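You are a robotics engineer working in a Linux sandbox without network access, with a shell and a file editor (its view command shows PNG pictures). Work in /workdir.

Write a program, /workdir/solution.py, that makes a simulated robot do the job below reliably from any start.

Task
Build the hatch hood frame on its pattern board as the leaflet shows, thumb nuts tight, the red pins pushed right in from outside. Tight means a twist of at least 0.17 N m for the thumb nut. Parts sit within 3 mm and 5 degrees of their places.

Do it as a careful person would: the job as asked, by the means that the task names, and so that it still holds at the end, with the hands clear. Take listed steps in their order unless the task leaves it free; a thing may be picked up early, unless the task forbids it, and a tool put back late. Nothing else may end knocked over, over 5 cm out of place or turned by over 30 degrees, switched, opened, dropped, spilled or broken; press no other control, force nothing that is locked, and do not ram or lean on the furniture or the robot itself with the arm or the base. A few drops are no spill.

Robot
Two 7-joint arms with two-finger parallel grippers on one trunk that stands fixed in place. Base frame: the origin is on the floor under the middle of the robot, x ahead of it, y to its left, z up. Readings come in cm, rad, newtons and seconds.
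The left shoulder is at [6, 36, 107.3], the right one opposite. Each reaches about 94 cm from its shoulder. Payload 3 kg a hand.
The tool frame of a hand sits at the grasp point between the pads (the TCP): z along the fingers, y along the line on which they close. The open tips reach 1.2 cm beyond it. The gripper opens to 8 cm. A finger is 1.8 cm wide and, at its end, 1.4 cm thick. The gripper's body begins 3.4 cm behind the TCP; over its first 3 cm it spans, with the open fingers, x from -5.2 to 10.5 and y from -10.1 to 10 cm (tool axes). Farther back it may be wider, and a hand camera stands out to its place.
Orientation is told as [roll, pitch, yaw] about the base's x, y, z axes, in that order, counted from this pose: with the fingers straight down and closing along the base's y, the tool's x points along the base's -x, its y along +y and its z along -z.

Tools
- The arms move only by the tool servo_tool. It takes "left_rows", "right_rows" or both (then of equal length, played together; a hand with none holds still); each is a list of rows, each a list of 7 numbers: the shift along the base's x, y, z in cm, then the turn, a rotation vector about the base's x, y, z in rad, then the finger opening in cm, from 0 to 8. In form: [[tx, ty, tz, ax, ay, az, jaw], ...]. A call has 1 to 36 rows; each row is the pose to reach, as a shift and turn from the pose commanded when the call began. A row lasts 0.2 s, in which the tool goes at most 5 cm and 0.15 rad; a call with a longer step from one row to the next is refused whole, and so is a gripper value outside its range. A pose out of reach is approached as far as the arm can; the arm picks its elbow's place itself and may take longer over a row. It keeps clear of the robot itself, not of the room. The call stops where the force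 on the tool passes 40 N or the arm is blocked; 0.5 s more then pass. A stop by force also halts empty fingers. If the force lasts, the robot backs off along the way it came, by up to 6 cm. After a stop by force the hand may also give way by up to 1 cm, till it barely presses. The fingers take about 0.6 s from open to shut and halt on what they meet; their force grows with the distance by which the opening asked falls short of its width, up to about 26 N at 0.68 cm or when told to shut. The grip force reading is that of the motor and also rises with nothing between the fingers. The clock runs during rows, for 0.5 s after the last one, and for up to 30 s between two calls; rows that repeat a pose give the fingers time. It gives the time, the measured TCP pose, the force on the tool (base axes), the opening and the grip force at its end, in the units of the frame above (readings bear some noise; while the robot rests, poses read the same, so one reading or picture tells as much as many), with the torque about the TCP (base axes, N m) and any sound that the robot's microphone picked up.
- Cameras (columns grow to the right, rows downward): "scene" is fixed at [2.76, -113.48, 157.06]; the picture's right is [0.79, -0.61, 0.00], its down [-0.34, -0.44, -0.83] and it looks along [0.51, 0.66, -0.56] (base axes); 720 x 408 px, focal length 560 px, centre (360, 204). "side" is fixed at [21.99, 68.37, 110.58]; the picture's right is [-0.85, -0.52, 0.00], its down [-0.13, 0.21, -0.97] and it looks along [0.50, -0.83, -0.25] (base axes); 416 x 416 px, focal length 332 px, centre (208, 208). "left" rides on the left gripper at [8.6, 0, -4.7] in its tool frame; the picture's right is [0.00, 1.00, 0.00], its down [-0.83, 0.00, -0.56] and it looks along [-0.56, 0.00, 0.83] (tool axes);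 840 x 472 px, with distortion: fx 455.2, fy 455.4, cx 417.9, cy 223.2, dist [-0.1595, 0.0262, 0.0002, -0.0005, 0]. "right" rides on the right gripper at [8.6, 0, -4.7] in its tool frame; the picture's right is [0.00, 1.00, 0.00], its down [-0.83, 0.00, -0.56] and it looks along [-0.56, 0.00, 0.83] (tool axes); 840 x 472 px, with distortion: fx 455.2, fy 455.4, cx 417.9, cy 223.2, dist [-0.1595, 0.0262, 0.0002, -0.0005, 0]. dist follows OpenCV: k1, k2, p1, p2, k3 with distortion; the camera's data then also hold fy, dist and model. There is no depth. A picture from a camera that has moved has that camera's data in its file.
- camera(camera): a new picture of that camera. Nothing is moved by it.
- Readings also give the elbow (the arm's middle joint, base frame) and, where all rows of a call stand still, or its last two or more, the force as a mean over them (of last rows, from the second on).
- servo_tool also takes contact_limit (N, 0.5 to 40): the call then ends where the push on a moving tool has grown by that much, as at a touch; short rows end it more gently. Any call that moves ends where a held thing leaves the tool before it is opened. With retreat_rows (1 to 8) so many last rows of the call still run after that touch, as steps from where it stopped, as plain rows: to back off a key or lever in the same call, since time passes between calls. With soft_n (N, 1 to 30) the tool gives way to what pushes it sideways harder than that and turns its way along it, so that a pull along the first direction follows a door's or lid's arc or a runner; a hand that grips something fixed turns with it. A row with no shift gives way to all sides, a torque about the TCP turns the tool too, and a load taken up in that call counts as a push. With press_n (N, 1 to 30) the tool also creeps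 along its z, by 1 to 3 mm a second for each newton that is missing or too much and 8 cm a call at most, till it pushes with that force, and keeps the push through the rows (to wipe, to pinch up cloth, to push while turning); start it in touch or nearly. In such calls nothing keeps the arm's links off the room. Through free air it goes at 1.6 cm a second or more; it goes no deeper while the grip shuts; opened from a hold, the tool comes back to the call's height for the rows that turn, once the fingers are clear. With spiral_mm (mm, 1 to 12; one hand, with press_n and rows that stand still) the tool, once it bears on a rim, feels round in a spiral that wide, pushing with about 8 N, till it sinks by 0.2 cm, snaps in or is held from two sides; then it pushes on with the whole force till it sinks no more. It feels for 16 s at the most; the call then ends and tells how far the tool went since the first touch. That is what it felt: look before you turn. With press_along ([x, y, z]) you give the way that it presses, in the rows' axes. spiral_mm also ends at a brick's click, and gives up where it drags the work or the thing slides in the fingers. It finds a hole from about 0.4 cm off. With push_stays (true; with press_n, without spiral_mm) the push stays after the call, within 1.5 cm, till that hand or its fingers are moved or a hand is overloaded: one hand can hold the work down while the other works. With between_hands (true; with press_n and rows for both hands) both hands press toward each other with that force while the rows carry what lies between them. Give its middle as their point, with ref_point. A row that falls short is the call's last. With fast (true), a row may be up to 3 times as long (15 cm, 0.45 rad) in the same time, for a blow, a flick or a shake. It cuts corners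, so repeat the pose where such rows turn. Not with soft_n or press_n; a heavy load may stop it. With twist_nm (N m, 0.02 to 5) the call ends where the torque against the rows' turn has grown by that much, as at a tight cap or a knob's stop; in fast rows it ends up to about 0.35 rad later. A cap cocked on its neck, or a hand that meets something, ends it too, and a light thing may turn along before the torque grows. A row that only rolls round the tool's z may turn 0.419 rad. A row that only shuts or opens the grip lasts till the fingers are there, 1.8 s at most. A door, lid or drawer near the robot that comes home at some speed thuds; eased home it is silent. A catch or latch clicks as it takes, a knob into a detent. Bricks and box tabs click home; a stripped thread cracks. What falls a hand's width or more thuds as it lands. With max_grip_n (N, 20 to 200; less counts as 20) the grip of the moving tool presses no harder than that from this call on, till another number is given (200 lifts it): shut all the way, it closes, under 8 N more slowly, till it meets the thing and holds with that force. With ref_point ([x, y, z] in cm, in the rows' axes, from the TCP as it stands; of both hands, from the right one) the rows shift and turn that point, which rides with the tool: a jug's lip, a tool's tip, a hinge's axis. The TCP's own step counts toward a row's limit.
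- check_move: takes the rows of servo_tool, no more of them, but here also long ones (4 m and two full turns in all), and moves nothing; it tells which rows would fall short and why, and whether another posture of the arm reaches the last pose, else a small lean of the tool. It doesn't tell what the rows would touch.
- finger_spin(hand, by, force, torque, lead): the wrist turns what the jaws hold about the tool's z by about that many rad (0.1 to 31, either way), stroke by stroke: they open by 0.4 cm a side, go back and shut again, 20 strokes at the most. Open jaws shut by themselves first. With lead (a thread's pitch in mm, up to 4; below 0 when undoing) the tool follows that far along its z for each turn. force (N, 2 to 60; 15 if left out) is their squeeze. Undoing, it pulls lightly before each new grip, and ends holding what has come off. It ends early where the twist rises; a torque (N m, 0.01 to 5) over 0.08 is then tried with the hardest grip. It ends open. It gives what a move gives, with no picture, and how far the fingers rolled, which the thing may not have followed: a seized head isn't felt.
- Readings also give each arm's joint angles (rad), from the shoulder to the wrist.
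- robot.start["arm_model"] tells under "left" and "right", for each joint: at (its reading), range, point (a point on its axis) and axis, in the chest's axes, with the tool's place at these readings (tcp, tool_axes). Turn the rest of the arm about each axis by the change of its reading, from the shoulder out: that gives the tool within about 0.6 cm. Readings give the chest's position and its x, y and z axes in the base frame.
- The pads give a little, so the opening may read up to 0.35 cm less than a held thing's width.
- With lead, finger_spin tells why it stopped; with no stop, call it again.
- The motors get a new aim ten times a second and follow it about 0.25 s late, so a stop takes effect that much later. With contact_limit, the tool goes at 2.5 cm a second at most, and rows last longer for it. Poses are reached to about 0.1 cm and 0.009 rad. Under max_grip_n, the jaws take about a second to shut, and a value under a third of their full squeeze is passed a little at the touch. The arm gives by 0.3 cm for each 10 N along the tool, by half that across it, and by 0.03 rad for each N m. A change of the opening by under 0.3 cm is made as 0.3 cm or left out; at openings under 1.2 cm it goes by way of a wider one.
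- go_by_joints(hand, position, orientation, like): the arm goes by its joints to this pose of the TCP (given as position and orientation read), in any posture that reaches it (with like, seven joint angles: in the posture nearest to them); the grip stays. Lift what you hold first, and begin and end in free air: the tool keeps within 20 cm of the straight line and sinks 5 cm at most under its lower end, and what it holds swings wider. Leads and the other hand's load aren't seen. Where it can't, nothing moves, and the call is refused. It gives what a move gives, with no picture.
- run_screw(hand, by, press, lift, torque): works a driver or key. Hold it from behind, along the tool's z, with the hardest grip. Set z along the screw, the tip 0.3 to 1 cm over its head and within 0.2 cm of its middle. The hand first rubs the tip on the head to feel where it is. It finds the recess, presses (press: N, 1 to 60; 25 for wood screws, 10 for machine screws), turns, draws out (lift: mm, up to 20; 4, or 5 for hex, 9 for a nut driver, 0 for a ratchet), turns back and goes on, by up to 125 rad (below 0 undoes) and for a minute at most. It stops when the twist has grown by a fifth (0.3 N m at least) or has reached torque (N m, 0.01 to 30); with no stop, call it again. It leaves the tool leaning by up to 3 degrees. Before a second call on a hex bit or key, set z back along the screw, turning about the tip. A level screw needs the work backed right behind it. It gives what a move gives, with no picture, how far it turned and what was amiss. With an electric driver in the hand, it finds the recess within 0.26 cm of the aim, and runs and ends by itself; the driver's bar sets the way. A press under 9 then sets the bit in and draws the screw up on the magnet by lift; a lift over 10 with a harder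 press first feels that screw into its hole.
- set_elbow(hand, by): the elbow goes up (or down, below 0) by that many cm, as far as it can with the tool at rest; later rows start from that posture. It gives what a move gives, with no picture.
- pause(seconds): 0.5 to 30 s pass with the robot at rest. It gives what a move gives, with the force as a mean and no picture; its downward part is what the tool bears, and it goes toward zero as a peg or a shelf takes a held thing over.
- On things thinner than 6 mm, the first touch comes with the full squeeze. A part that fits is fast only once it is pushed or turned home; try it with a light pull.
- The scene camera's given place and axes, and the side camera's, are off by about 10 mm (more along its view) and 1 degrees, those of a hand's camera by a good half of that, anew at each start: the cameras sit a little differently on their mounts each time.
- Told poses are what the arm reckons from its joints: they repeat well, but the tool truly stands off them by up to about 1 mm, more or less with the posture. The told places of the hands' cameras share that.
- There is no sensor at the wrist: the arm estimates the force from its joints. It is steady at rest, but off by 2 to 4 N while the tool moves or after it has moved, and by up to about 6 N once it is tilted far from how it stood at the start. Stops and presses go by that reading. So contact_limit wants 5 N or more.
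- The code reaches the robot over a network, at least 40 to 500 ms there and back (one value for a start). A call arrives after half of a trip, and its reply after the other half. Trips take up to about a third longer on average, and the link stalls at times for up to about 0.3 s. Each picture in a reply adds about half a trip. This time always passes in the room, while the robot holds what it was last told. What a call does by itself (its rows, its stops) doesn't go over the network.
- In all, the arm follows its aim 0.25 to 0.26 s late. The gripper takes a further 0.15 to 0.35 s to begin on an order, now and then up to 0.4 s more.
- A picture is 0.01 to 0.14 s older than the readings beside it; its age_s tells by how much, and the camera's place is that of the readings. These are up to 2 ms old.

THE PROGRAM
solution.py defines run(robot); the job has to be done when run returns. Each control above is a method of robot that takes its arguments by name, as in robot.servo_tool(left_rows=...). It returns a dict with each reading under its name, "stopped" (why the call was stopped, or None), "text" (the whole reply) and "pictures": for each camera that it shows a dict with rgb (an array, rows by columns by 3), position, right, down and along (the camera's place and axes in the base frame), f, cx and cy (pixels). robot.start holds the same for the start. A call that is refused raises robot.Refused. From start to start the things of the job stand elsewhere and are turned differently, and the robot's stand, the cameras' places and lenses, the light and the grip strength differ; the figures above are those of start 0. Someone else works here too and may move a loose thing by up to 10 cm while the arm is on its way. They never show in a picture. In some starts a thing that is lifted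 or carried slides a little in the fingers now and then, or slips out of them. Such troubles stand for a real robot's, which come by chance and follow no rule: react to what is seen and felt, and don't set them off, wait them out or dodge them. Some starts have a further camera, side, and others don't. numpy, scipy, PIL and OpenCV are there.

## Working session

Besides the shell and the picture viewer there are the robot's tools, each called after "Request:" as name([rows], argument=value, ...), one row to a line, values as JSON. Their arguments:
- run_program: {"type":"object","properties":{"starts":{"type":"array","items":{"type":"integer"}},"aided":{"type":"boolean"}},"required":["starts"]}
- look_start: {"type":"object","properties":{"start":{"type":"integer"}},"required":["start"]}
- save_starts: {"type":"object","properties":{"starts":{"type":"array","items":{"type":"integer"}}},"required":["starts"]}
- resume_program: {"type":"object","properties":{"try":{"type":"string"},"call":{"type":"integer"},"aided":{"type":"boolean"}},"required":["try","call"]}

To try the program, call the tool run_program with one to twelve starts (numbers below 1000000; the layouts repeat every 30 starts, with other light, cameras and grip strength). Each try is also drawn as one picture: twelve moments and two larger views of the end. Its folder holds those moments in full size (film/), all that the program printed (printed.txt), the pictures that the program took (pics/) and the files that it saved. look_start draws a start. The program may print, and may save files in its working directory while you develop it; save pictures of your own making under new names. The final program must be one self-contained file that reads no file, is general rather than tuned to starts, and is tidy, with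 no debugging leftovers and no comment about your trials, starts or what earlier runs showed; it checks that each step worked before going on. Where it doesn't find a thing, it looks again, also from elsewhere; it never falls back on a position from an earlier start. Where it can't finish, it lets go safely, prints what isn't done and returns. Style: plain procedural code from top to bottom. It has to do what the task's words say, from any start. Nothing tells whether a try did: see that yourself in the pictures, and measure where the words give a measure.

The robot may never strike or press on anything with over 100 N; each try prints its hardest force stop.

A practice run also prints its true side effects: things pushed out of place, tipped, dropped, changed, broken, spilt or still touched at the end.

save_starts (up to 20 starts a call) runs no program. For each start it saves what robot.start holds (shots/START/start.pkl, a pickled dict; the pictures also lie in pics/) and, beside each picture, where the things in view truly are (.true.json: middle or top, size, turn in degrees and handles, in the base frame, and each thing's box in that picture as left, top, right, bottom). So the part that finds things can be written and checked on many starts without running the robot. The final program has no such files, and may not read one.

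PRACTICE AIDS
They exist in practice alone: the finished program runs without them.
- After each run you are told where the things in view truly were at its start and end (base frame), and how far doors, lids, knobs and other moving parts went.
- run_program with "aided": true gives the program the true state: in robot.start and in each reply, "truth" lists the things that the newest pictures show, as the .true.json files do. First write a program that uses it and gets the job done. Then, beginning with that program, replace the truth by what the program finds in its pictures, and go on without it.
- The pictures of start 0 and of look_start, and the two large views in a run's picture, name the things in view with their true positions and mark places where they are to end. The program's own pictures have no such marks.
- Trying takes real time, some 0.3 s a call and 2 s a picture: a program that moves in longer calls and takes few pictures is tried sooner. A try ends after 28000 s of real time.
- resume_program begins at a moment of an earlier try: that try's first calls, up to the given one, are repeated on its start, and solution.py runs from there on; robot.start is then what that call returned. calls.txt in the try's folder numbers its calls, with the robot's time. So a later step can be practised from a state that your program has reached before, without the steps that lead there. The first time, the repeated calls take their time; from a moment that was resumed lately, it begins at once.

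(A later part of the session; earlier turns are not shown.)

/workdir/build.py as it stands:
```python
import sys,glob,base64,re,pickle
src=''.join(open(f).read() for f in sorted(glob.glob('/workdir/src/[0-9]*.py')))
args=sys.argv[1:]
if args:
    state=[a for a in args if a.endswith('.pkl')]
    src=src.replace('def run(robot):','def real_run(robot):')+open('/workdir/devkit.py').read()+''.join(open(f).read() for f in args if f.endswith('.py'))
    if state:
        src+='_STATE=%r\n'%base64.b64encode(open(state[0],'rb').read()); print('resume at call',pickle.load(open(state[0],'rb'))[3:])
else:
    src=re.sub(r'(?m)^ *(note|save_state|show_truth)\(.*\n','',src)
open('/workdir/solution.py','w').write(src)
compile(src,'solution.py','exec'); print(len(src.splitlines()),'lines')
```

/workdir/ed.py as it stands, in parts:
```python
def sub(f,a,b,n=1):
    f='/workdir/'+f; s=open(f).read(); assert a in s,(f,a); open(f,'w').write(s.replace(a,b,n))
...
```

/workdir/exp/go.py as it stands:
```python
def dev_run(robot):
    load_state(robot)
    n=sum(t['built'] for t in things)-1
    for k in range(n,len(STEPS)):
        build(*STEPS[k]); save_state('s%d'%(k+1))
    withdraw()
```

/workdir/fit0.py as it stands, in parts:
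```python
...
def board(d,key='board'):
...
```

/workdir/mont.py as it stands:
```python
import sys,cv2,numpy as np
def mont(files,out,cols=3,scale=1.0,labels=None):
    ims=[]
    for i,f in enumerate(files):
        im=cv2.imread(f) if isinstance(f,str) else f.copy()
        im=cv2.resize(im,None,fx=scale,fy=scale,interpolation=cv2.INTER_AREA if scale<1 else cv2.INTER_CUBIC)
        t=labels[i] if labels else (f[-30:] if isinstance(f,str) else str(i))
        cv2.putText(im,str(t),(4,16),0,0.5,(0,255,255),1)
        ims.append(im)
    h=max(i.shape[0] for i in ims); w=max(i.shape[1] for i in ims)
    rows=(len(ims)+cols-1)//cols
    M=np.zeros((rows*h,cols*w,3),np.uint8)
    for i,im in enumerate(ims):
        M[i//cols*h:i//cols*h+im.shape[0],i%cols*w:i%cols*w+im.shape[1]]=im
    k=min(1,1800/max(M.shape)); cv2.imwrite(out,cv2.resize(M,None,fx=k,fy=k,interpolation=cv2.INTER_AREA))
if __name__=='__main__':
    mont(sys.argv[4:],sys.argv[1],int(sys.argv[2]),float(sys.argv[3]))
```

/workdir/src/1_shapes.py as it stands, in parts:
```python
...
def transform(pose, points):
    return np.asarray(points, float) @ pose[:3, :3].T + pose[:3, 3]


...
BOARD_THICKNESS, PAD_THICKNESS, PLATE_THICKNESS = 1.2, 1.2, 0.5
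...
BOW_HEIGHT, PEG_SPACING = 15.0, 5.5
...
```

```bash
cd /workdir && cat src/9_job.py; cat lib.py; cat ed.py
```

```text
# ---------------------------------------------------------------- the job

PLACES = [(1, 1), (1, -1), (-1, 1), (-1, -1)]
STEPS = ([("pad", 0, -1), ("pad", 0, 1)] + [(kind, *place) for kind in ("mount", "nut") for place in PLACES]
         + [("bow", 1, 0), ("bow", -1, 0)] + [("pin", *place) for place in PLACES] + [("batten", 0, sy) for sy in (1, 0, -1)])


def built(kind, near):
    """The built part of this kind that is nearest to a place on the board."""
    return min((thing for thing in things if thing["kind"] == kind and thing["built"]),
               key=lambda thing: norm(thing["pose"][:3, 3] - transform(bench["board"], near)))


def goals_for(kind, sx, sy):
    """The poses in which a part may fill its place, by the parts that it sits on, and the way out from there."""
    board, stud = bench["board"], (sx * STUD_X, sy * STUD_Y, PAD_THICKNESS)
    if kind == "pad":
        return [{"pose": board @ flat(0, sy * STUD_Y, 0, yaw), "way": 3.5 * Z, "aside": (0, -4.5 * sy, 1.5)} for yaw in (0, pi)]
    if kind == "mount":
        pose, pad = board @ flat(*stud, (sx < 0) * pi), built("pad", stud)["pose"]
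        misses = transform(pad, [(s * 8.3, 0, PAD_THICKNESS) for s in SIGNS]) - transform(pose, 2.5 * X)
        return [{"pose": shifted(pose, min(misses, key=norm) / 2), "way": 2.3 * Z}]
    if kind == "nut":
        return [{"pose": board @ rigid(stud) @ rigid(1.3 * Z), "way": 1.0 * Z}]
    if kind == "bow":
        left, right = (transform(built("mount", (sx * STUD_X, s * STUD_Y, 0))["pose"], (FORK_OFFSET, 0, PLATE_THICKNESS)) for s in SIGNS)
        return [{"pose": frame((left + right) / 2, Z, s * (left - right)), "way": 3.3 * Z} for s in SIGNS]
    if kind == "pin":
        side = sx * sy
        pose = built("mount", stud)["pose"] @ flat(FORK_OFFSET, side * FORK_HALF_WIDTH, PIN_HEIGHT, -side * pi / 2)
        return [{"pose": pose @ rigid(turn=roll * X), "way": -2.9 * pose[:3, 0]} for roll in np.arange(-7, 8) / 10]
    pegs = []
    for s in SIGNS:
        bow = built("bow", (s * 11, 0, 0))["pose"]
        pegs.append(transform(bow, (0, sy * PEG_SPACING * np.sign(bow[:3, 1] @ board[:3, 1]), BOW_HEIGHT + 1.09)))
    return [{"pose": frame(np.mean(pegs, 0), Z, s * cross(Z, pegs[0] - pegs[1])), "way": 2 * Z} for s in SIGNS]


def choose(parts, goals, failed):
    """The best next move: straight to a goal, else to a resting place, else to right a fallen part.

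    Fitting under the hand's own camera comes first. A grip like one that has failed counts for less.
    """
    def cost_of(option):
        cost, _, hand, grip, _ = option
        alike = sum(hand == other and norm(turn_between(grip["pose"], pose)) < 0.25 for other, pose in failed)
        return cost + 0.4 * alike ** 2 if alike < 3 else np.inf

    for uses, relay in [*itertools.product((["fit"], ["fit", "watched"]), (False, True)), ([], True)]:
        if uses:
            moves = [option for part in parts for option in plan(part, goals, uses, resting_places(part) if relay else ())]
        else:
            moves = [option for part in parts if tilt_of(part["pose"]) > 0.01 for option in plan_righting(part)]
        for option in sorted(moves, key=cost_of)[:25]:
            if cost_of(option) < np.inf and has_way(*option[1:]):
                return option[1:]
    return None


def check_built(part, viewer, pose):
    """Measures a part that has been let go, and counts it as built if it sits at the pose."""
    kind, about, views = part["kind"], pose[:3, 3], [look(viewer)]
    if kind == "bow":
        park(OTHER[viewer])
        spots = transform(pose, [(0, s * 9, z) for s in SIGNS for z in (3, 16)])
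        views += filter(None, [observe(viewer, spots, (25, 31, 37), views, 0.3, part)])
    if kind in ("nut", "pin"):
        part["pose"] = pose
    spread = np.array([0.1, 0.1, 0.05, 0.03 if kind == "pin" else 0.005, 0.005, 0.02])
    seen = measure(part, [anchor(view, about) for view in views], np.eye(4), spread, spread * (4, 4, 10, 6, 6, 3))
    note("built", kind, seen, *misfit(part, pose))
    show_truth(kind)
    if not seen or not sits_at(part, pose):
        raise Trouble(f"the {kind} does not sit right")
    if kind in ("pad", "mount"):
        offset = inv(pose) @ part["pose"]
        part["pose"] = pose @ flat(*offset[:2, 3], 0, yaw_of(offset))
    elif kind != "bow":
        part["pose"] = pose
    part["built"] = True


def finish(part, viewer, goal):
    """Tightens a part that has been put in if it is a nut, and checks it."""
    pose = goal["pose"]
    if part["kind"] == "nut":
        pose = part["pose"] = shifted(pose, -0.8 * Z)
        viewer = tighten(part)
    check_built(part, viewer, pose)


def carry_out(part, hand, grip, goal, final):
    """Takes a part to its goal, or to a stop on the way there."""
    park(OTHER[hand])
    take(part, hand, grip)
    if final:
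        fit_in(part, hand, grip, goal)
        finish(part, OTHER[hand] if part["kind"] == "bow" else hand, goal)
    else:
        put_down(part, hand, grip, goal["pose"])
        if grip["use"] == "right":
            find_again(part)
        else:
            measure_resting(part, hand, grip)


def recover(part, goal, may_stay):
    """After a mishap, frees the hands and finds the part. If it is at the goal after all, it is finished there."""
    for hand in HANDS:
        empty(hand)
    viewer = find_again(part)
    shift, turn = misfit(part, goal["pose"]) if goal else (9 * X, 9 * X)
    way = unit(goal["way"]) if goal else Z
    if norm(cross(shift, way)) < 0.45 and norm(turn) < 0.2 and -2.2 < shift @ way < 1.2:
        if part["kind"] == "nut" or may_stay and abs(shift @ way) < 0.35:
            finish(part, viewer, goal)
        elif part["kind"] == "pin":
            part.update(pose=shifted(goal["pose"], -(shift @ way) * way), way=goal["way"])


def build(kind, sx, sy):
    """Fills one place of the frame. A part that has been handled is kept to, as it may lie in the way."""
    loose = [thing for thing in things if thing["kind"] == kind and not thing["built"]]
    goals, failed, part, goal, mishaps = goals_for(kind, sx, sy), [], None, None, 0
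    for _ in range(16):
        try:
            if mishaps:
                recover(part, goal, mishaps == 1)
                mishaps = 0
            else:
                choice = part and choose([part], goals, failed) or choose(loose, goals, failed)
                if choice is None:
                    break
                part, hand, grip, target = choice
                goal = target if any(target is one for one in goals) else None
                note("=====plan", kind, sx, sy, hand, grip["use"], p6(grip["pose"]), "from", p6(part["pose"]), "to", p6(target["pose"]), goal is None)
                carry_out(part, hand, grip, target, goal is not None)
        except Trouble as trouble:
            print(f"Trying again, as {trouble}.")
            note("TROUBLE", trouble)
            show_truth(kind)
            save_state("t%d" % rig["readings"]["time_s"])
            failed += [] if mishaps else [(hand, grip["pose"])]
            mishaps += 1
        if part["built"]:
            return
        if mishaps > 3:
            break
    raise Trouble(f"no way was found to fit a {kind}")


def withdraw():
    """Sets down what is held and takes the hands clear."""
    for action, hand in itertools.product((empty, park), HANDS):
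        try:
            action(hand)
        except Trouble as trouble:
            print(f"The {hand} hand stays where it is, as {trouble}.")


def run(robot):
    rig.update(robot=robot, readings=dict(robot.start), view={}, opening=dict.fromkeys(HANDS, 8.0),
               held=dict.fromkeys(HANDS), camera_error=dict.fromkeys(HANDS, np.eye(4)),
               drift=dict.fromkeys(HANDS, np.zeros(3)), camera_offsets={hand: [] for hand in HANDS})
    rig["pose"] = {hand: read_pose(hand) for hand in HANDS}
    things.clear()
    done = 0
    try:
        survey()
        save_state("s0")
        for step in STEPS:
            build(*step)
            done += 1
            save_state("s%d" % done)
        print("The frame is built.")
    except Exception as error:
        note("CRASH", __import__("traceback").format_exc())
        save_state("crash")
        left = [kind for kind, _, _ in STEPS[done:]]
        print(f"Stopped, as {error}. Not fitted:", ", ".join(f"{left.count(kind)} x {kind}" for kind in dict.fromkeys(left)))
    if things:
        withdraw()
import glob,pickle
for f in sorted(glob.glob('/workdir/src/[0-9]*.py')):
    exec(compile(open(f).read(),f,'exec'))
np.set_printoptions(suppress=True,linewidth=200,precision=3)
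from mont import mont
def overlay(view,body,pose,zoom=2,pad=15,blockers=(),crop=True,col=(0,255,0),im=None):
    P,_=visible_edges(view,body,pose,blockers); uv=project(view,transform(inv(view['eye'])@pose,P))
    img=np.clip(view['image'],0,255).astype(np.uint8)[...,::-1]
    lo,hi=np.array([0,0]),np.array(img.shape[1::-1])
    if crop and len(uv): lo=np.maximum(uv.min(0)-pad,0).astype(int); hi=np.minimum(uv.max(0)+pad,hi).astype(int)
    if im is None: im=cv2.resize(img[lo[1]:hi[1],lo[0]:hi[0]],None,fx=zoom,fy=zoom,interpolation=cv2.INTER_CUBIC)
    for u in (uv-lo+.5)*zoom-.5: cv2.circle(im,(int(u[0]*16),int(u[1]*16)),14,col,-1,cv2.LINE_AA,4)
    return im
def p6(T): return np.r_[T[:3,3],Rotation.from_matrix(T[:3,:3]).as_euler('xyz')]
def load_views(run):
    from PIL import Image
    V=pickle.load(open(f'/workdir/runs/{run}/views.pkl','rb'))
    files=[f for f in sorted(glob.glob(f'/workdir/runs/{run}/pics/*.png')) if not f.split('/')[-1].startswith('000_')]
    for v,f in zip(V,files):
        v['image']=cv2.GaussianBlur(np.array(Image.open(f).convert('RGB')).astype(np.float32),(0,0),0.7)
        v['gradients']=[cv2.Scharr(v['image'],-1,dx,1-dx,scale=1/32) for dx in (1,0)]
    return V
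def note(*a): print(*[round(x,3) if isinstance(x,float) else x for x in a])
def save_state(*a): pass
def show_truth(*a): pass
def load_state(path):
    s=pickle.load(open(f'/workdir/runs/{path}.pkl','rb')); rig.update(s[0]); things[:]=s[1]; bench.update(s[2])
    for t in things:
        t.setdefault('way',(3.3 if t['kind'] in('pad','bow') else 2.3)*Z)
        if not t['built'] and t['kind'] in GRIPS: t['pose']=rested(t['kind'],t['pose'])
    blank={'image':np.zeros((472,840,3)),'focal':np.array([455.,455.]),'centre':np.array([418.,223.]),'dist':np.array([-0.16,0.026,0,0,0])}
    rig['view']={h:blank for h in HANDS}
def pic_files(run):
    n=sum(c[0]=='camera' for c in pickle.load(open(f'/workdir/runs/{run}/log.pkl','rb')))
    return all_pics(run)[-n:]
def all_pics(run): return [f for f in sorted(glob.glob(f'/workdir/runs/{run}/pics/*.png'),key=lambda f:int(f.split('/')[-1].split('_')[0])) if not f.split('/')[-1].startswith('000_')]
def fill(run,v):
    from PIL import Image
    v['image']=np.array(Image.open(pic_files(run)[v['pic']-1]).convert('RGB'))
    return v
def load_fits(run):
    F=[]
    with open(f'/workdir/runs/{run}/fits.pkl','rb') as f:
        while True:
            try: x=pickle.load(f)
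            except EOFError: return F
            F+=x if isinstance(x,list) else [x]
def sub(f,a,b,n=1):
    f='/workdir/'+f; s=open(f).read(); assert a in s,(f,a); open(f,'w').write(s.replace(a,b,n))
def fn(f,name,new):
    """replace a top-level def"""
    import re
    f='/workdir/'+f; s=open(f).read(); m=re.search(r'(?ms)^def %s\(.*?(?=^\S|\Z)'%name,s.replace('\n\n\n','\n\n\n')); assert m,name
    old=m.group(0); tail=old[len(old.rstrip('\n')):]
    open(f,'w').write(s[:m.start()]+new.strip('\n')+tail+s[m.end():])
```

```bash
cd /workdir && export OMP_NUM_THREADS=1 OPENBLAS_NUM_THREADS=1 && ls runs/018_start4 && python build.py exp/go.py runs/018_start4/s15.pkl
```

```text
calls.txt
crash.pkl
film
film.png
fits.pkl
log.pkl
notes.txt
pics
printed.txt
s15.pkl
solution.py
t2072.pkl
t2167.pkl
t2277.pkl
t2386.pkl
resume at call (884,)
2036 lines
```

Request:
resume_program(try="018_start4", call=884, aided=true)

```text
start 4: the program ran to its end; ended at 2208 s after 90 calls; force stops 0; side effects: none; picture: runs/019_start4/film.png
truly, at the start (base frame, cm): teak pad middle [72.7, 10.6, 75.0], turned -83.0 degrees; teak pad middle [74.0, 18.0, 75.0], turned -90.0 degrees; deck mount middle [62.7, -49.3, 75.6], turned -82.0 degrees; quick pin middle [56.9, -15.4, 74.7], turned 168.0 degrees; deck mount middle [66.4, -55.8, 75.6], turned -112.0 degrees; quick pin middle [58.4, -22.5, 74.7], turned -174.0 degrees; deck mount middle [73.4, -49.1, 75.6], turned -78.0 degrees; quick pin middle [59.9, -31.9, 74.7], turned -174.0 degrees; deck mount middle [90.3, -50.0, 75.6], turned 128.0 degrees; quick pin middle [55.6, -42.1, 74.7], turned 173.0 degrees; hood bow middle [74.0, 32.1, 83.6], turned 0.0 degrees; hood bow middle [74.0, 24.9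, 83.6], turned 0.0 degrees; roof batten middle [75.3, -32.4, 74.5], turned -84.0 degrees; roof batten middle [72.9, -38.5, 74.5], turned -87.0 degrees; roof batten middle [75.4, -43.6, 74.5], turned -91.0 degrees; thumb nut middle [55.3, 7.6, 75.0], turned 99.0 degrees
truly, at the end (base frame, cm): teak pad middle [75.8, -24.0, 76.2], turned -90.0 degrees; teak pad middle [75.8, 2.0, 76.2], turned -90.0 degrees; deck mount middle [84.2, 2.0, 78.0], turned -90.0 degrees; quick pin middle [86.7, 3.0, 78.5], turned 176.0 degrees; deck mount middle [67.3, 2.0, 78.0], turned 90.0 degrees; quick pin middle [86.9, -25.0, 78.5], turned -172.0 degrees; deck mount middle [84.4, -23.9, 78.0], turned -90.0 degrees; quick pin middle [64.8, 3.0, 78.5], turned -5.0 degrees; deck mount middle [67.3, -23.9, 78.0], turned 89.0 degrees; quick pin middle [64.8, -25.0, 78.5], turned 172.0 degrees; hood bow middle [86.8, -11.0, 85.7], turned -90.0 degrees; hood bow middle [64.8, -11.0, 85.7], turned -90.0 degrees; roof batten middle [75.8, -16.5, 93.4], turned -90.0 degrees; roof batten middle [75.8, -5.5, 93.4], turned -90.0 degrees; roof batten middle [75.7, -11.0, 93.4], turned -90.0 degrees; thumb nut middle [70.0, 2.0, 77.9], turned 62.0 degrees
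```

```bash
cd /workdir && cat runs/019_start4/printed.txt && cut -c1-220 runs/019_start4/notes.txt
```

```text
 886   2025 p2 =====plan pin -1 -1 right fit [-1.984  0.     0.836  3.142 -0.4   -0.   ] from [57.555 -6.844 74.734  0.     0.    -0.037] to [ 64.751 -24.789  78.594   0.4     0.      1.557] False
 889   2034 p3 measure pin 0.54 160 [-0.228 -0.092  0.018  0.     0.     0.011] near 0.54 far 0.54 colour 1.00
 891   2039 p3 feel False -0.012 [ 0.8  1.7 -0.3]
 892   2040 p3 shut 1.39 38.2 [ 0.6  2.  -0.4]
 897   2060 p4 anchor right 0.294 481 [-0.153 -0.081 -0.001] [-0.006  0.001  0.001]
 897   2060 p4 measure pin 0.528 156 [-0.03  -0.243  0.081 -0.    -0.012  0.004] near 0.53 far 0.53 colour 1.00
 897   2060 p4 align [-0.255  0.034 -1.48 ] [-0.012  0.     0.   ]
 899   2063 p5 anchor right 0.48 468 [ 0.146 -0.094  0.006] [0.002 0.002 0.001]
 899   2063 p5 measure pin 0.577 130 [ 0.029  0.258 -0.13   0.004  0.005  0.   ] near 0.15 far 0.58 colour 1.00
 899   2063 p5 align [ 0.288 -0.033  0.02 ] [ 0.005 -0.    -0.002]
 901   2065 p6 anchor right 0.469 469 [ 0.183 -0.091  0.006] [0.002 0.001 0.001]
 901   2065 p6 measure pin 0.528 159 [-0.02   0.037 -0.007  0.004 -0.002 -0.008] near 0.53 far 0.53 colour 1.00
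 901   2065 p6 align [ 0.037  0.019 -0.008] [ 0.002 -0.     0.008]
 902   2068 p6 feel False 0.092 [-4.3 -6.3  1.4]
 903   2070 p6 feel False 1.034 [ -6.8 -22.8   1.5]
 904   2071 p6 pushed 0.034
 905   2071 p7 anchor right 0.458 598 [ 0.14  -0.122 -0.035] [0.001 0.001 0.   ]
 905   2071 p7 measure pin 0.501 86 [-0.008 -0.001 -0.049  0.006  0.091 -0.   ] near 0.41 far 0.50 colour 1.00
 905   2071 p7 seated [ 0.055 -0.05   0.038] [ 0.085 -0.001 -0.028]
 908   2075 p8 anchor right 0.567 629 [ 0.134 -0.096 -0.032] [0.    0.004 0.001]
 908   2075 p8 measure pin 0.513 104 [-0.062  0.002 -0.014 -0.    -0.001  0.014] near 0.51 far 0.49 colour 1.00
 908   2075 p8 built pin True [0.009 0.062 0.012] [-0.006  0.    -0.012]
 908   2075 p8 truth [86.7, 3.0, 78.5]/176.0 [64.8, 3.0, 78.5]/-5.0 [64.8, -25.0, 78.5]/172.0
 908   2075 p8 STATE s16
 908   2075 p8 =====plan batten 0 1 right fit [-4.5    0.     1.4    3.142  0.     3.142] from [ 72.791 -38.563  73.994   0.      0.      0.05 ] to [75.822 -5.512 93.074  0.     0.    -0.012] False
 910   2083 p9 measure batten 0.965 118 [ 0.091  0.014  0.049  0.     0.    -0.004] near 0.96 far 0.96 colour 1.00
 912   2087 p9 feel False 0.056 [ 0.   0.  -0.5]
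 913   2089 p9 shut 1.92 38.1 [-0.2  0.3 -0.5]
 916   2097 p10 anchor right 0.621 152 [-0.117  0.077 -0.044] [-0.001 -0.006 -0.   ]
 916   2097 p10 measure batten 0.688 60 [0.102 0.014 0.1   0.    0.001 0.002] near 0.69 far 0.69 colour 1.00
 916   2097 p10 align [-0.103 -0.013 -1.6  ] [-0.    -0.001 -0.002]
 918   2100 p11 anchor right 0.584 230 [-0.143  0.014  0.053] [ 0.001 -0.002  0.001]
 918   2100 p11 measure batten 0.715 61 [ 0.034  0.038  0.033  0.004 -0.016 -0.008] near 0.71 far 0.76 colour 1.00
 918   2100 p11 align [-0.034 -0.038 -0.033] [-0.003  0.016  0.008]
 920   2102 p12 anchor right 0.547 243 [-0.152  0.008  0.048] [ 0.001 -0.002  0.001]
 920   2102 p12 measure batten 0.733 61 [ 0.021  0.007 -0.051  0.001  0.005  0.001] near 0.73 far 0.74 colour 1.00
 920   2102 p12 align [-0.021 -0.007  0.051] [-0.001 -0.005 -0.001]
 921   2104 p12 feel False 0.083 [-0.1 -0.3  0.1]
 921   2104 p12 pushed -0.067
 922   2104 p13 anchor right 0.553 442 [-0.135  0.024  0.036] [ 0.001 -0.002  0.001]
 922   2104 p13 measure batten 0.66 58 [-0.021 -0.015 -0.032 -0.003  0.008 -0.002] near 0.66 far 0.66 colour 1.00
 922   2104 p13 seated [0.    0.007 0.182] [ 0.002 -0.014  0.002]
 925   2109 p14 anchor right 0.575 646 [-0.154  0.022  0.039] [-0.001 -0.     0.   ]
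 925   2109 p14 measure batten 0.78 118 [-0.022  0.013 -0.019  0.    -0.003  0.002] near 0.78 far 0.78 colour 1.00
 925   2109 p14 built batten True [ 0.022 -0.006  0.201] [ 0.001 -0.011 -0.   ]
 925   2109 p14 truth [75.3, -32.4, 74.5]/-84.0 [75.8, -5.5, 93.4]/-90.0 [75.4, -43.6, 74.5]/-91.0
 925   2109 p14 STATE s17
 925   2109 p14 =====plan batten 0 0 right fit [-4.5    0.     1.4    3.142  0.     3.142] from [ 75.337 -43.655  73.994   0.      0.     -0.017] to [ 75.785 -11.012  93.058   0.      0.     -0.012] False
 927   2114 p15 measure batten 0.971 118 [ 0.021  0.052  0.045  0.     0.    -0.009] near 0.97 far 0.97 colour 1.00
 929   2118 p15 feel False -0.024 [0.5 1.4 0. ]
 930   2120 p15 shut 1.92 38.2 [0.5 1.5 0.1]
 933   2128 p16 anchor right 0.578 381 [-0.063  0.014 -0.031] [ 0.001 -0.006  0.002]
 933   2128 p16 measure batten 0.723 59 [ 0.037  0.023  0.079  0.002  0.005 -0.005] near 0.72 far 0.72 colour 0.75
 933   2128 p16 align [-0.038 -0.023 -1.579] [-0.002 -0.005  0.005]
 935   2131 p17 anchor right 0.586 357 [-0.052 -0.002 -0.074] [ 0.002 -0.007  0.001]
 935   2131 p17 measure batten 0.717 59 [-0.013 -0.003 -0.042  0.     0.009 -0.007] near 0.72 far 0.74 colour 1.00
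 935   2131 p17 align [0.013 0.003 0.042] [-0.    -0.009  0.007]
 937   2133 p18 anchor right 0.576 364 [-0.065  0.031 -0.106] [ 0.002 -0.007  0.001]
 937   2133 p18 measure batten 0.726 58 [ 0.005 -0.033  0.005 -0.002  0.001  0.002] near 0.73 far 0.73 colour 1.00
 937   2133 p18 align [-0.005  0.033 -0.005] [ 0.002 -0.001 -0.002]
 938   2136 p18 feel False 0.123 [0.6 0.8 0.9]
 938   2136 p18 pushed -0.027
 939   2136 p19 anchor right 0.576 258 [-0.042  0.018 -0.134] [-0.001 -0.002  0.001]
 939   2136 p19 measure batten 0.641 56 [-0.067 -0.056  0.001 -0.004  0.009 -0.001] near 0.64 far 0.69 colour 1.00
 939   2136 p19 seated [0.063 0.088 0.149] [ 0.007 -0.01  -0.001]
 942   2140 p20 anchor right 0.618 426 [-0.037  0.014 -0.084] [ 0.001 -0.005  0.001]
 942   2140 p20 measure batten 0.727 121 [ 0.01   0.048  0.019 -0.    -0.     0.002] near 0.73 far 0.74 colour 1.00
 942   2140 p20 built batten True [0.053 0.04  0.13 ] [ 0.007 -0.01  -0.004]
 942   2140 p20 truth [75.3, -32.4, 74.5]/-84.0 [75.8, -5.5, 93.4]/-90.0 [75.7, -11.0, 93.4]/-90.0
 942   2140 p20 STATE s18
 942   2140 p20 =====plan batten 0 -1 right shift [ 0.119 -0.     1.555  3.142  0.2   -0.   ] from [ 75.286 -32.425  73.994   0.      0.      0.093] to [ 66.286 -39.925  73.994   0.      0.      0.093] True
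 944   2151 p21 measure batten 0.958 138 [-0.082 -0.097  0.058  0.     0.    -0.003] near 0.96 far 0.96 colour 1.00
 946   2155 p21 feel False -0.021 [-0.6  0.4  0.6]
 947   2157 p21 shut 1.92 37.3 [-0.3  0.6  0.7]
 951   2164 p21 feel False 0.191 [-1.4  0.   3.5]
 954   2168 p22 measure batten 0.849 138 [-0.267 -0.066  0.15   0.     0.    -0.003] near 0.85 far 0.76 colour 1.00
 954   2168 p22 =====plan batten 0 -1 right fit [-4.5    0.     1.4    3.142  0.     3.142] from [ 66.026 -40.016  73.994   0.      0.      0.089] to [ 75.747 -16.511  93.043   0.      0.     -0.012] False
 956   2176 p23 measure batten 0.976 118 [0.42  0.07  0.033 0.    0.    0.   ] near 0.81 far 0.98 colour 1.00
 958   2180 p23 feel False -0.024 [0.3 0.4 1.2]
 959   2182 p23 shut 1.92 37.8 [0.2 0.4 2.8]
 962   2190 p24 anchor right 0.689 350 [-0.028 -0.049 -0.103] [ 0.001 -0.001 -0.001]
 962   2190 p24 measure batten 0.688 61 [ 0.033  0.053  0.058 -0.001  0.007  0.001] near 0.69 far 0.71 colour 1.00
 962   2190 p24 align [-0.034 -0.052 -1.558] [ 0.001 -0.007 -0.001]
 964   2192 p25 anchor right 0.643 334 [-0.023 -0.045 -0.105] [0.001 0.    0.003]
 964   2192 p25 measure batten 0.727 60 [-0.037 -0.042  0.017 -0.001 -0.004 -0.01 ] near 0.73 far 0.73 colour 0.75
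 964   2192 p25 align [ 0.037  0.041 -0.017] [0.001 0.004 0.01 ]
 966   2194 p26 anchor right 0.624 356 [-0.023  0.005 -0.096] [ 0.001 -0.001  0.003]
 966   2194 p26 measure batten 0.705 60 [ 0.019 -0.055  0.019 -0.004  0.001 -0.002] near 0.71 far 0.73 colour 0.75
 966   2194 p26 align [-0.018  0.055 -0.019] [ 0.004 -0.001  0.002]
 968   2196 p27 anchor right 0.638 358 [-0.007 -0.05  -0.095] [ 0.001 -0.001  0.003]
 968   2196 p27 measure batten 0.724 60 [-0.013  0.038  0.009  0.001 -0.002 -0.002] near 0.72 far 0.72 colour 0.75
 968   2196 p27 align [ 0.012 -0.038 -0.009] [-0.001  0.002  0.002]
 969   2199 p27 feel False 0.1 [0.9 0.6 2.5]
 969   2199 p27 pushed -0.05
 970   2199 p28 anchor right 0.522 451 [-0.047 -0.036 -0.079] [-0.    -0.003  0.006]
 970   2199 p28 measure batten 0.703 59 [ 0.037 -0.035 -0.039 -0.002  0.015 -0.004] near 0.70 far 0.70 colour 1.00
 970   2199 p28 seated [-0.024 -0.003  0.189] [-0.    -0.013  0.007]
 973   2203 p29 anchor right 0.59 700 [-0.027 -0.036 -0.099] [ 0.003 -0.002  0.002]
 973   2203 p29 measure batten 0.676 120 [-0.048  0.073  0.032 -0.     0.001  0.014] near 0.68 far 0.73 colour 1.00
 973   2203 p29 built batten True [ 0.022 -0.077  0.156] [ 0.    -0.013 -0.007]
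 973   2203 p29 truth [75.8, -16.5, 93.4]/-90.0 [75.8, -5.5, 93.4]/-90.0 [75.7, -11.0, 93.4]/-90.0
 973   2203 p29 STATE s19
 974   2207 p29 cpu {'OPENBLAS_NUM_THREADS': '1', 'OMP_NUM_THREADS': '1'} 2 12.706 MB 127
```

View /workdir/runs/019_start4/film.png

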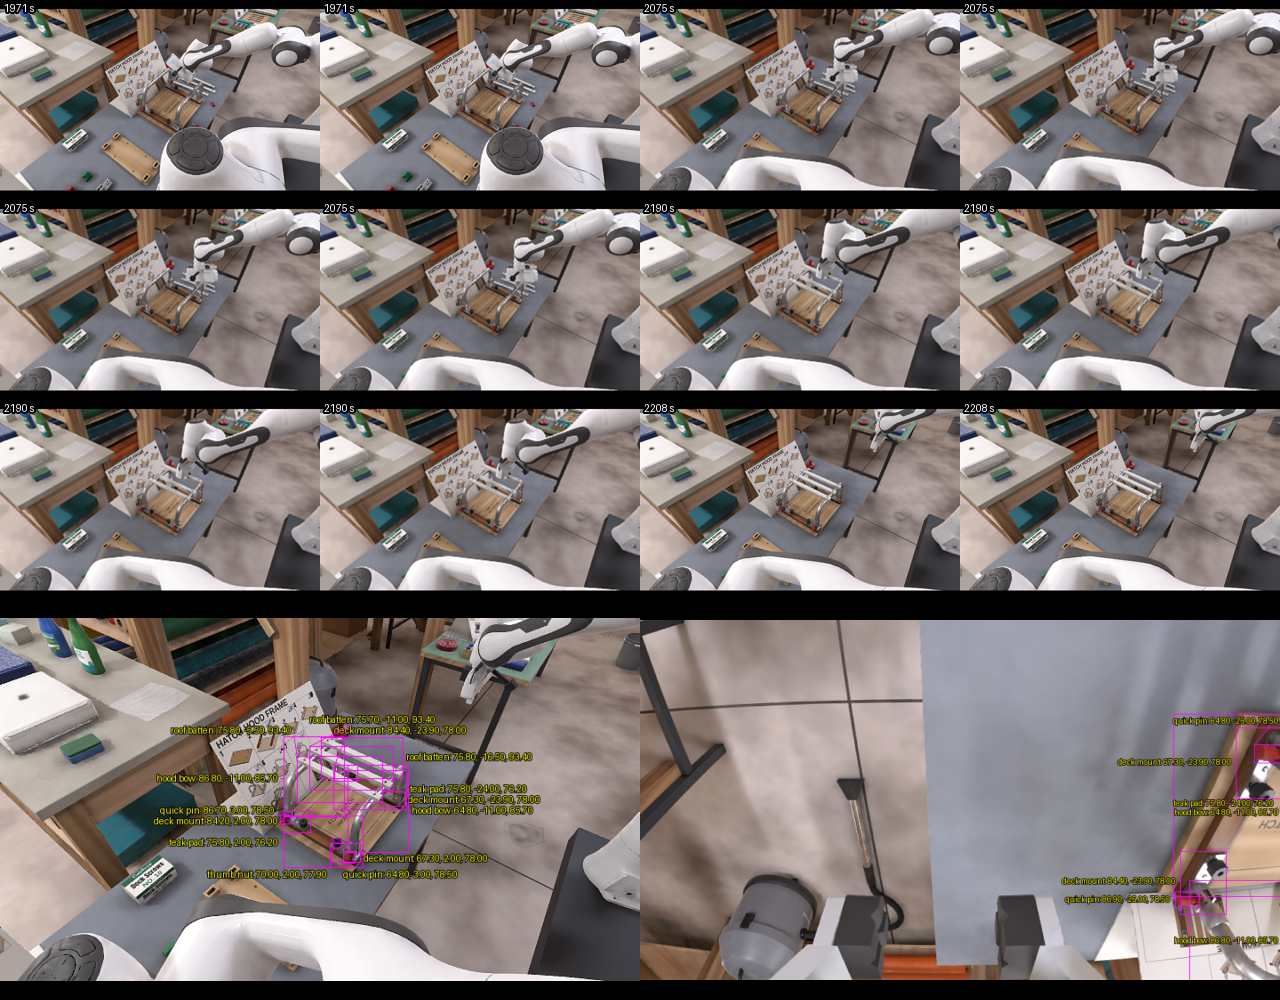

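```bash
cd /workdir && export OMP_NUM_THREADS=1 OPENBLAS_NUM_THREADS=1 && cp -r src tmp/src_019 && python - <<'E'
from ed import *
sub('src/9_job.py','''        pegs.append(transform(bow, (0, sy * PEG_SPACING * np.sign(bow[:3, 1] @ board[:3, 1]), BOW_HEIGHT + 1.09)))
''','''        x, y, _ = transform(bow, (0, sy * PEG_SPACING * np.sign(bow[:3, 1] @ board[:3, 1]), BOW_HEIGHT + 1))
        pegs.append(np.array([x, y, board[2, 3] + PAD_THICKNESS + PLATE_THICKNESS + BOW_HEIGHT + 1]))
''')
E
cat t8.py; cat t24.py | head -60; ls runs/016_start16 runs/015_start4
```

```text
from simworld import *
import simworld
exec(open('src/9_job.py').read())
for s in map(int,sys.argv[2:]):
    np.random.seed(s); world(s); things[0]['built']=True; o=''; t=time.time(); last=None
    for kind,sx,sy in STEPS:
        goals=goals_for(kind,sx,sy)
        if kind!=last and (sys.argv[1]=='all' or kind in sys.argv[1]): o+=' | '+kind
        last=kind
        parts=[p for p in things if p['kind']==kind and not p['built']]; part=parts[0]; goal=goals[len(goals)//2]
        if sys.argv[1]=='all' or kind in sys.argv[1]:
            for it in range(4):
                ch=it and choose([part],goals,[]) or choose(parts,goals,[])
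                if not ch: o+=' FAIL%s'%p6(parts[0]['pose'])[[0,1,5]]; goal=goals[0]; break
                part,h,g,goal=ch; relay=not any(goal is x for x in goals)
                o+=' %s%s'%(h[0] if relay else h[0].upper(),{'fit':'','watched':'w','shift':'s','drag':'d'}[g['use']])
                if not relay: break
                part['pose']=goal['pose']@flat(*np.random.normal(size=2)*0.12,0,np.random.normal()*0.03)
        part.update(pose=shifted(goal['pose'],-0.8*Z*(kind=='nut')),built=True)
    print(s,o,'%.0fs'%(time.time()-t),flush=True)
from t12 import *
import time,sys
def views_range(run,pics):
    L=pickle.load(open(f'runs/{run}/log.pkl','rb')); V=[]; files=pic_files(run); R=dict(L[0][2]); k=0
    for name,kw,r in L:
        if isinstance(r,dict): R.update(r)
        if name=='camera':
            k+=1
            if k in pics:
                h=kw['camera']; p=dict(r['pictures'][h]); p['rgb']=np.array(Image.open(files[k-1]).convert('RGB'))
                rig['readings']=R; rig['pose']={x:read_pose(x) for x in HANDS}; v=view_from(h,p); v['tool']=tool(h); V.append(v)
    return V
def test(run,state,kind,pics,size=14):
    load_state(f'{run}/{state}')
    held=[p for p in rig['held'].values() if p]
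    part=held[0] if held else min((t for t in things if t['kind']==kind and not t['built']),key=lambda t:-t['pose'][2,3])
    if held: part['pose']=tool([h for h in HANDS if rig['held'][h]][0])@part['in_hand']
    part['pose']=shifted(part['pose'],(3,2,0)); V=views_range(run,pics); t=time.time(); print(run,kind,'last',p6(part['pose']))
    F=[likeliest_pose(part,V,bench_area(middle_of(kind,part['pose']),size+RADII[kind]))]; part['pose']=F[0][1]; print('stage 2'); F=[likeliest_pose(part,V,bench_area(middle_of(kind,F[0][1]),3+RADII[kind]))]; print(p6(tidied(kind,F[0][1]))); print('best',F[0][0],p6(F[0][1]),'%.1fs'%(time.time()-t))
    return [overlay(v,SHAPES[kind],F[0][1],1 if kind in('bow','pad','batten') else 3,30) for v in V[:2]]
if __name__=='__main__':
    ims=[]
    ims+=test('015_start5',sorted(glob.glob('runs/015_start5/t*.pkl'))[-1].split('/')[-1][:-4],'nut',[68,69,70,71])
    ims+=test('018_start4','t2072','pin',[14,15])
    ims+=test('016_start1','t529','mount',[79,80,81,82])
    ims+=test('016_start12','t1247','bow',[85,86])
    mont(ims,'tmp/m.png',4)
runs/015_start4:
calls.txt
crash.pkl
film
film.png
fits.pkl
log.pkl
notes.txt
pics
printed.txt
s0.pkl
s1.pkl
s10.pkl
s11.pkl
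s12.pkl
s13.pkl
s14.pkl
s2.pkl
s3.pkl
s4.pkl
s5.pkl
s6.pkl
s7.pkl
s8.pkl
s9.pkl
solution.py
t1871.pkl
t188.pkl

runs/016_start16:
calls.txt
crash.pkl
film
film.png
fits.pkl
log.pkl
notes.txt
pics
printed.txt
s0.pkl
s1.pkl
s2.pkl
s3.pkl
s4.pkl
s5.pkl
s6.pkl
solution.py
t375.pkl
t760.pkl
```

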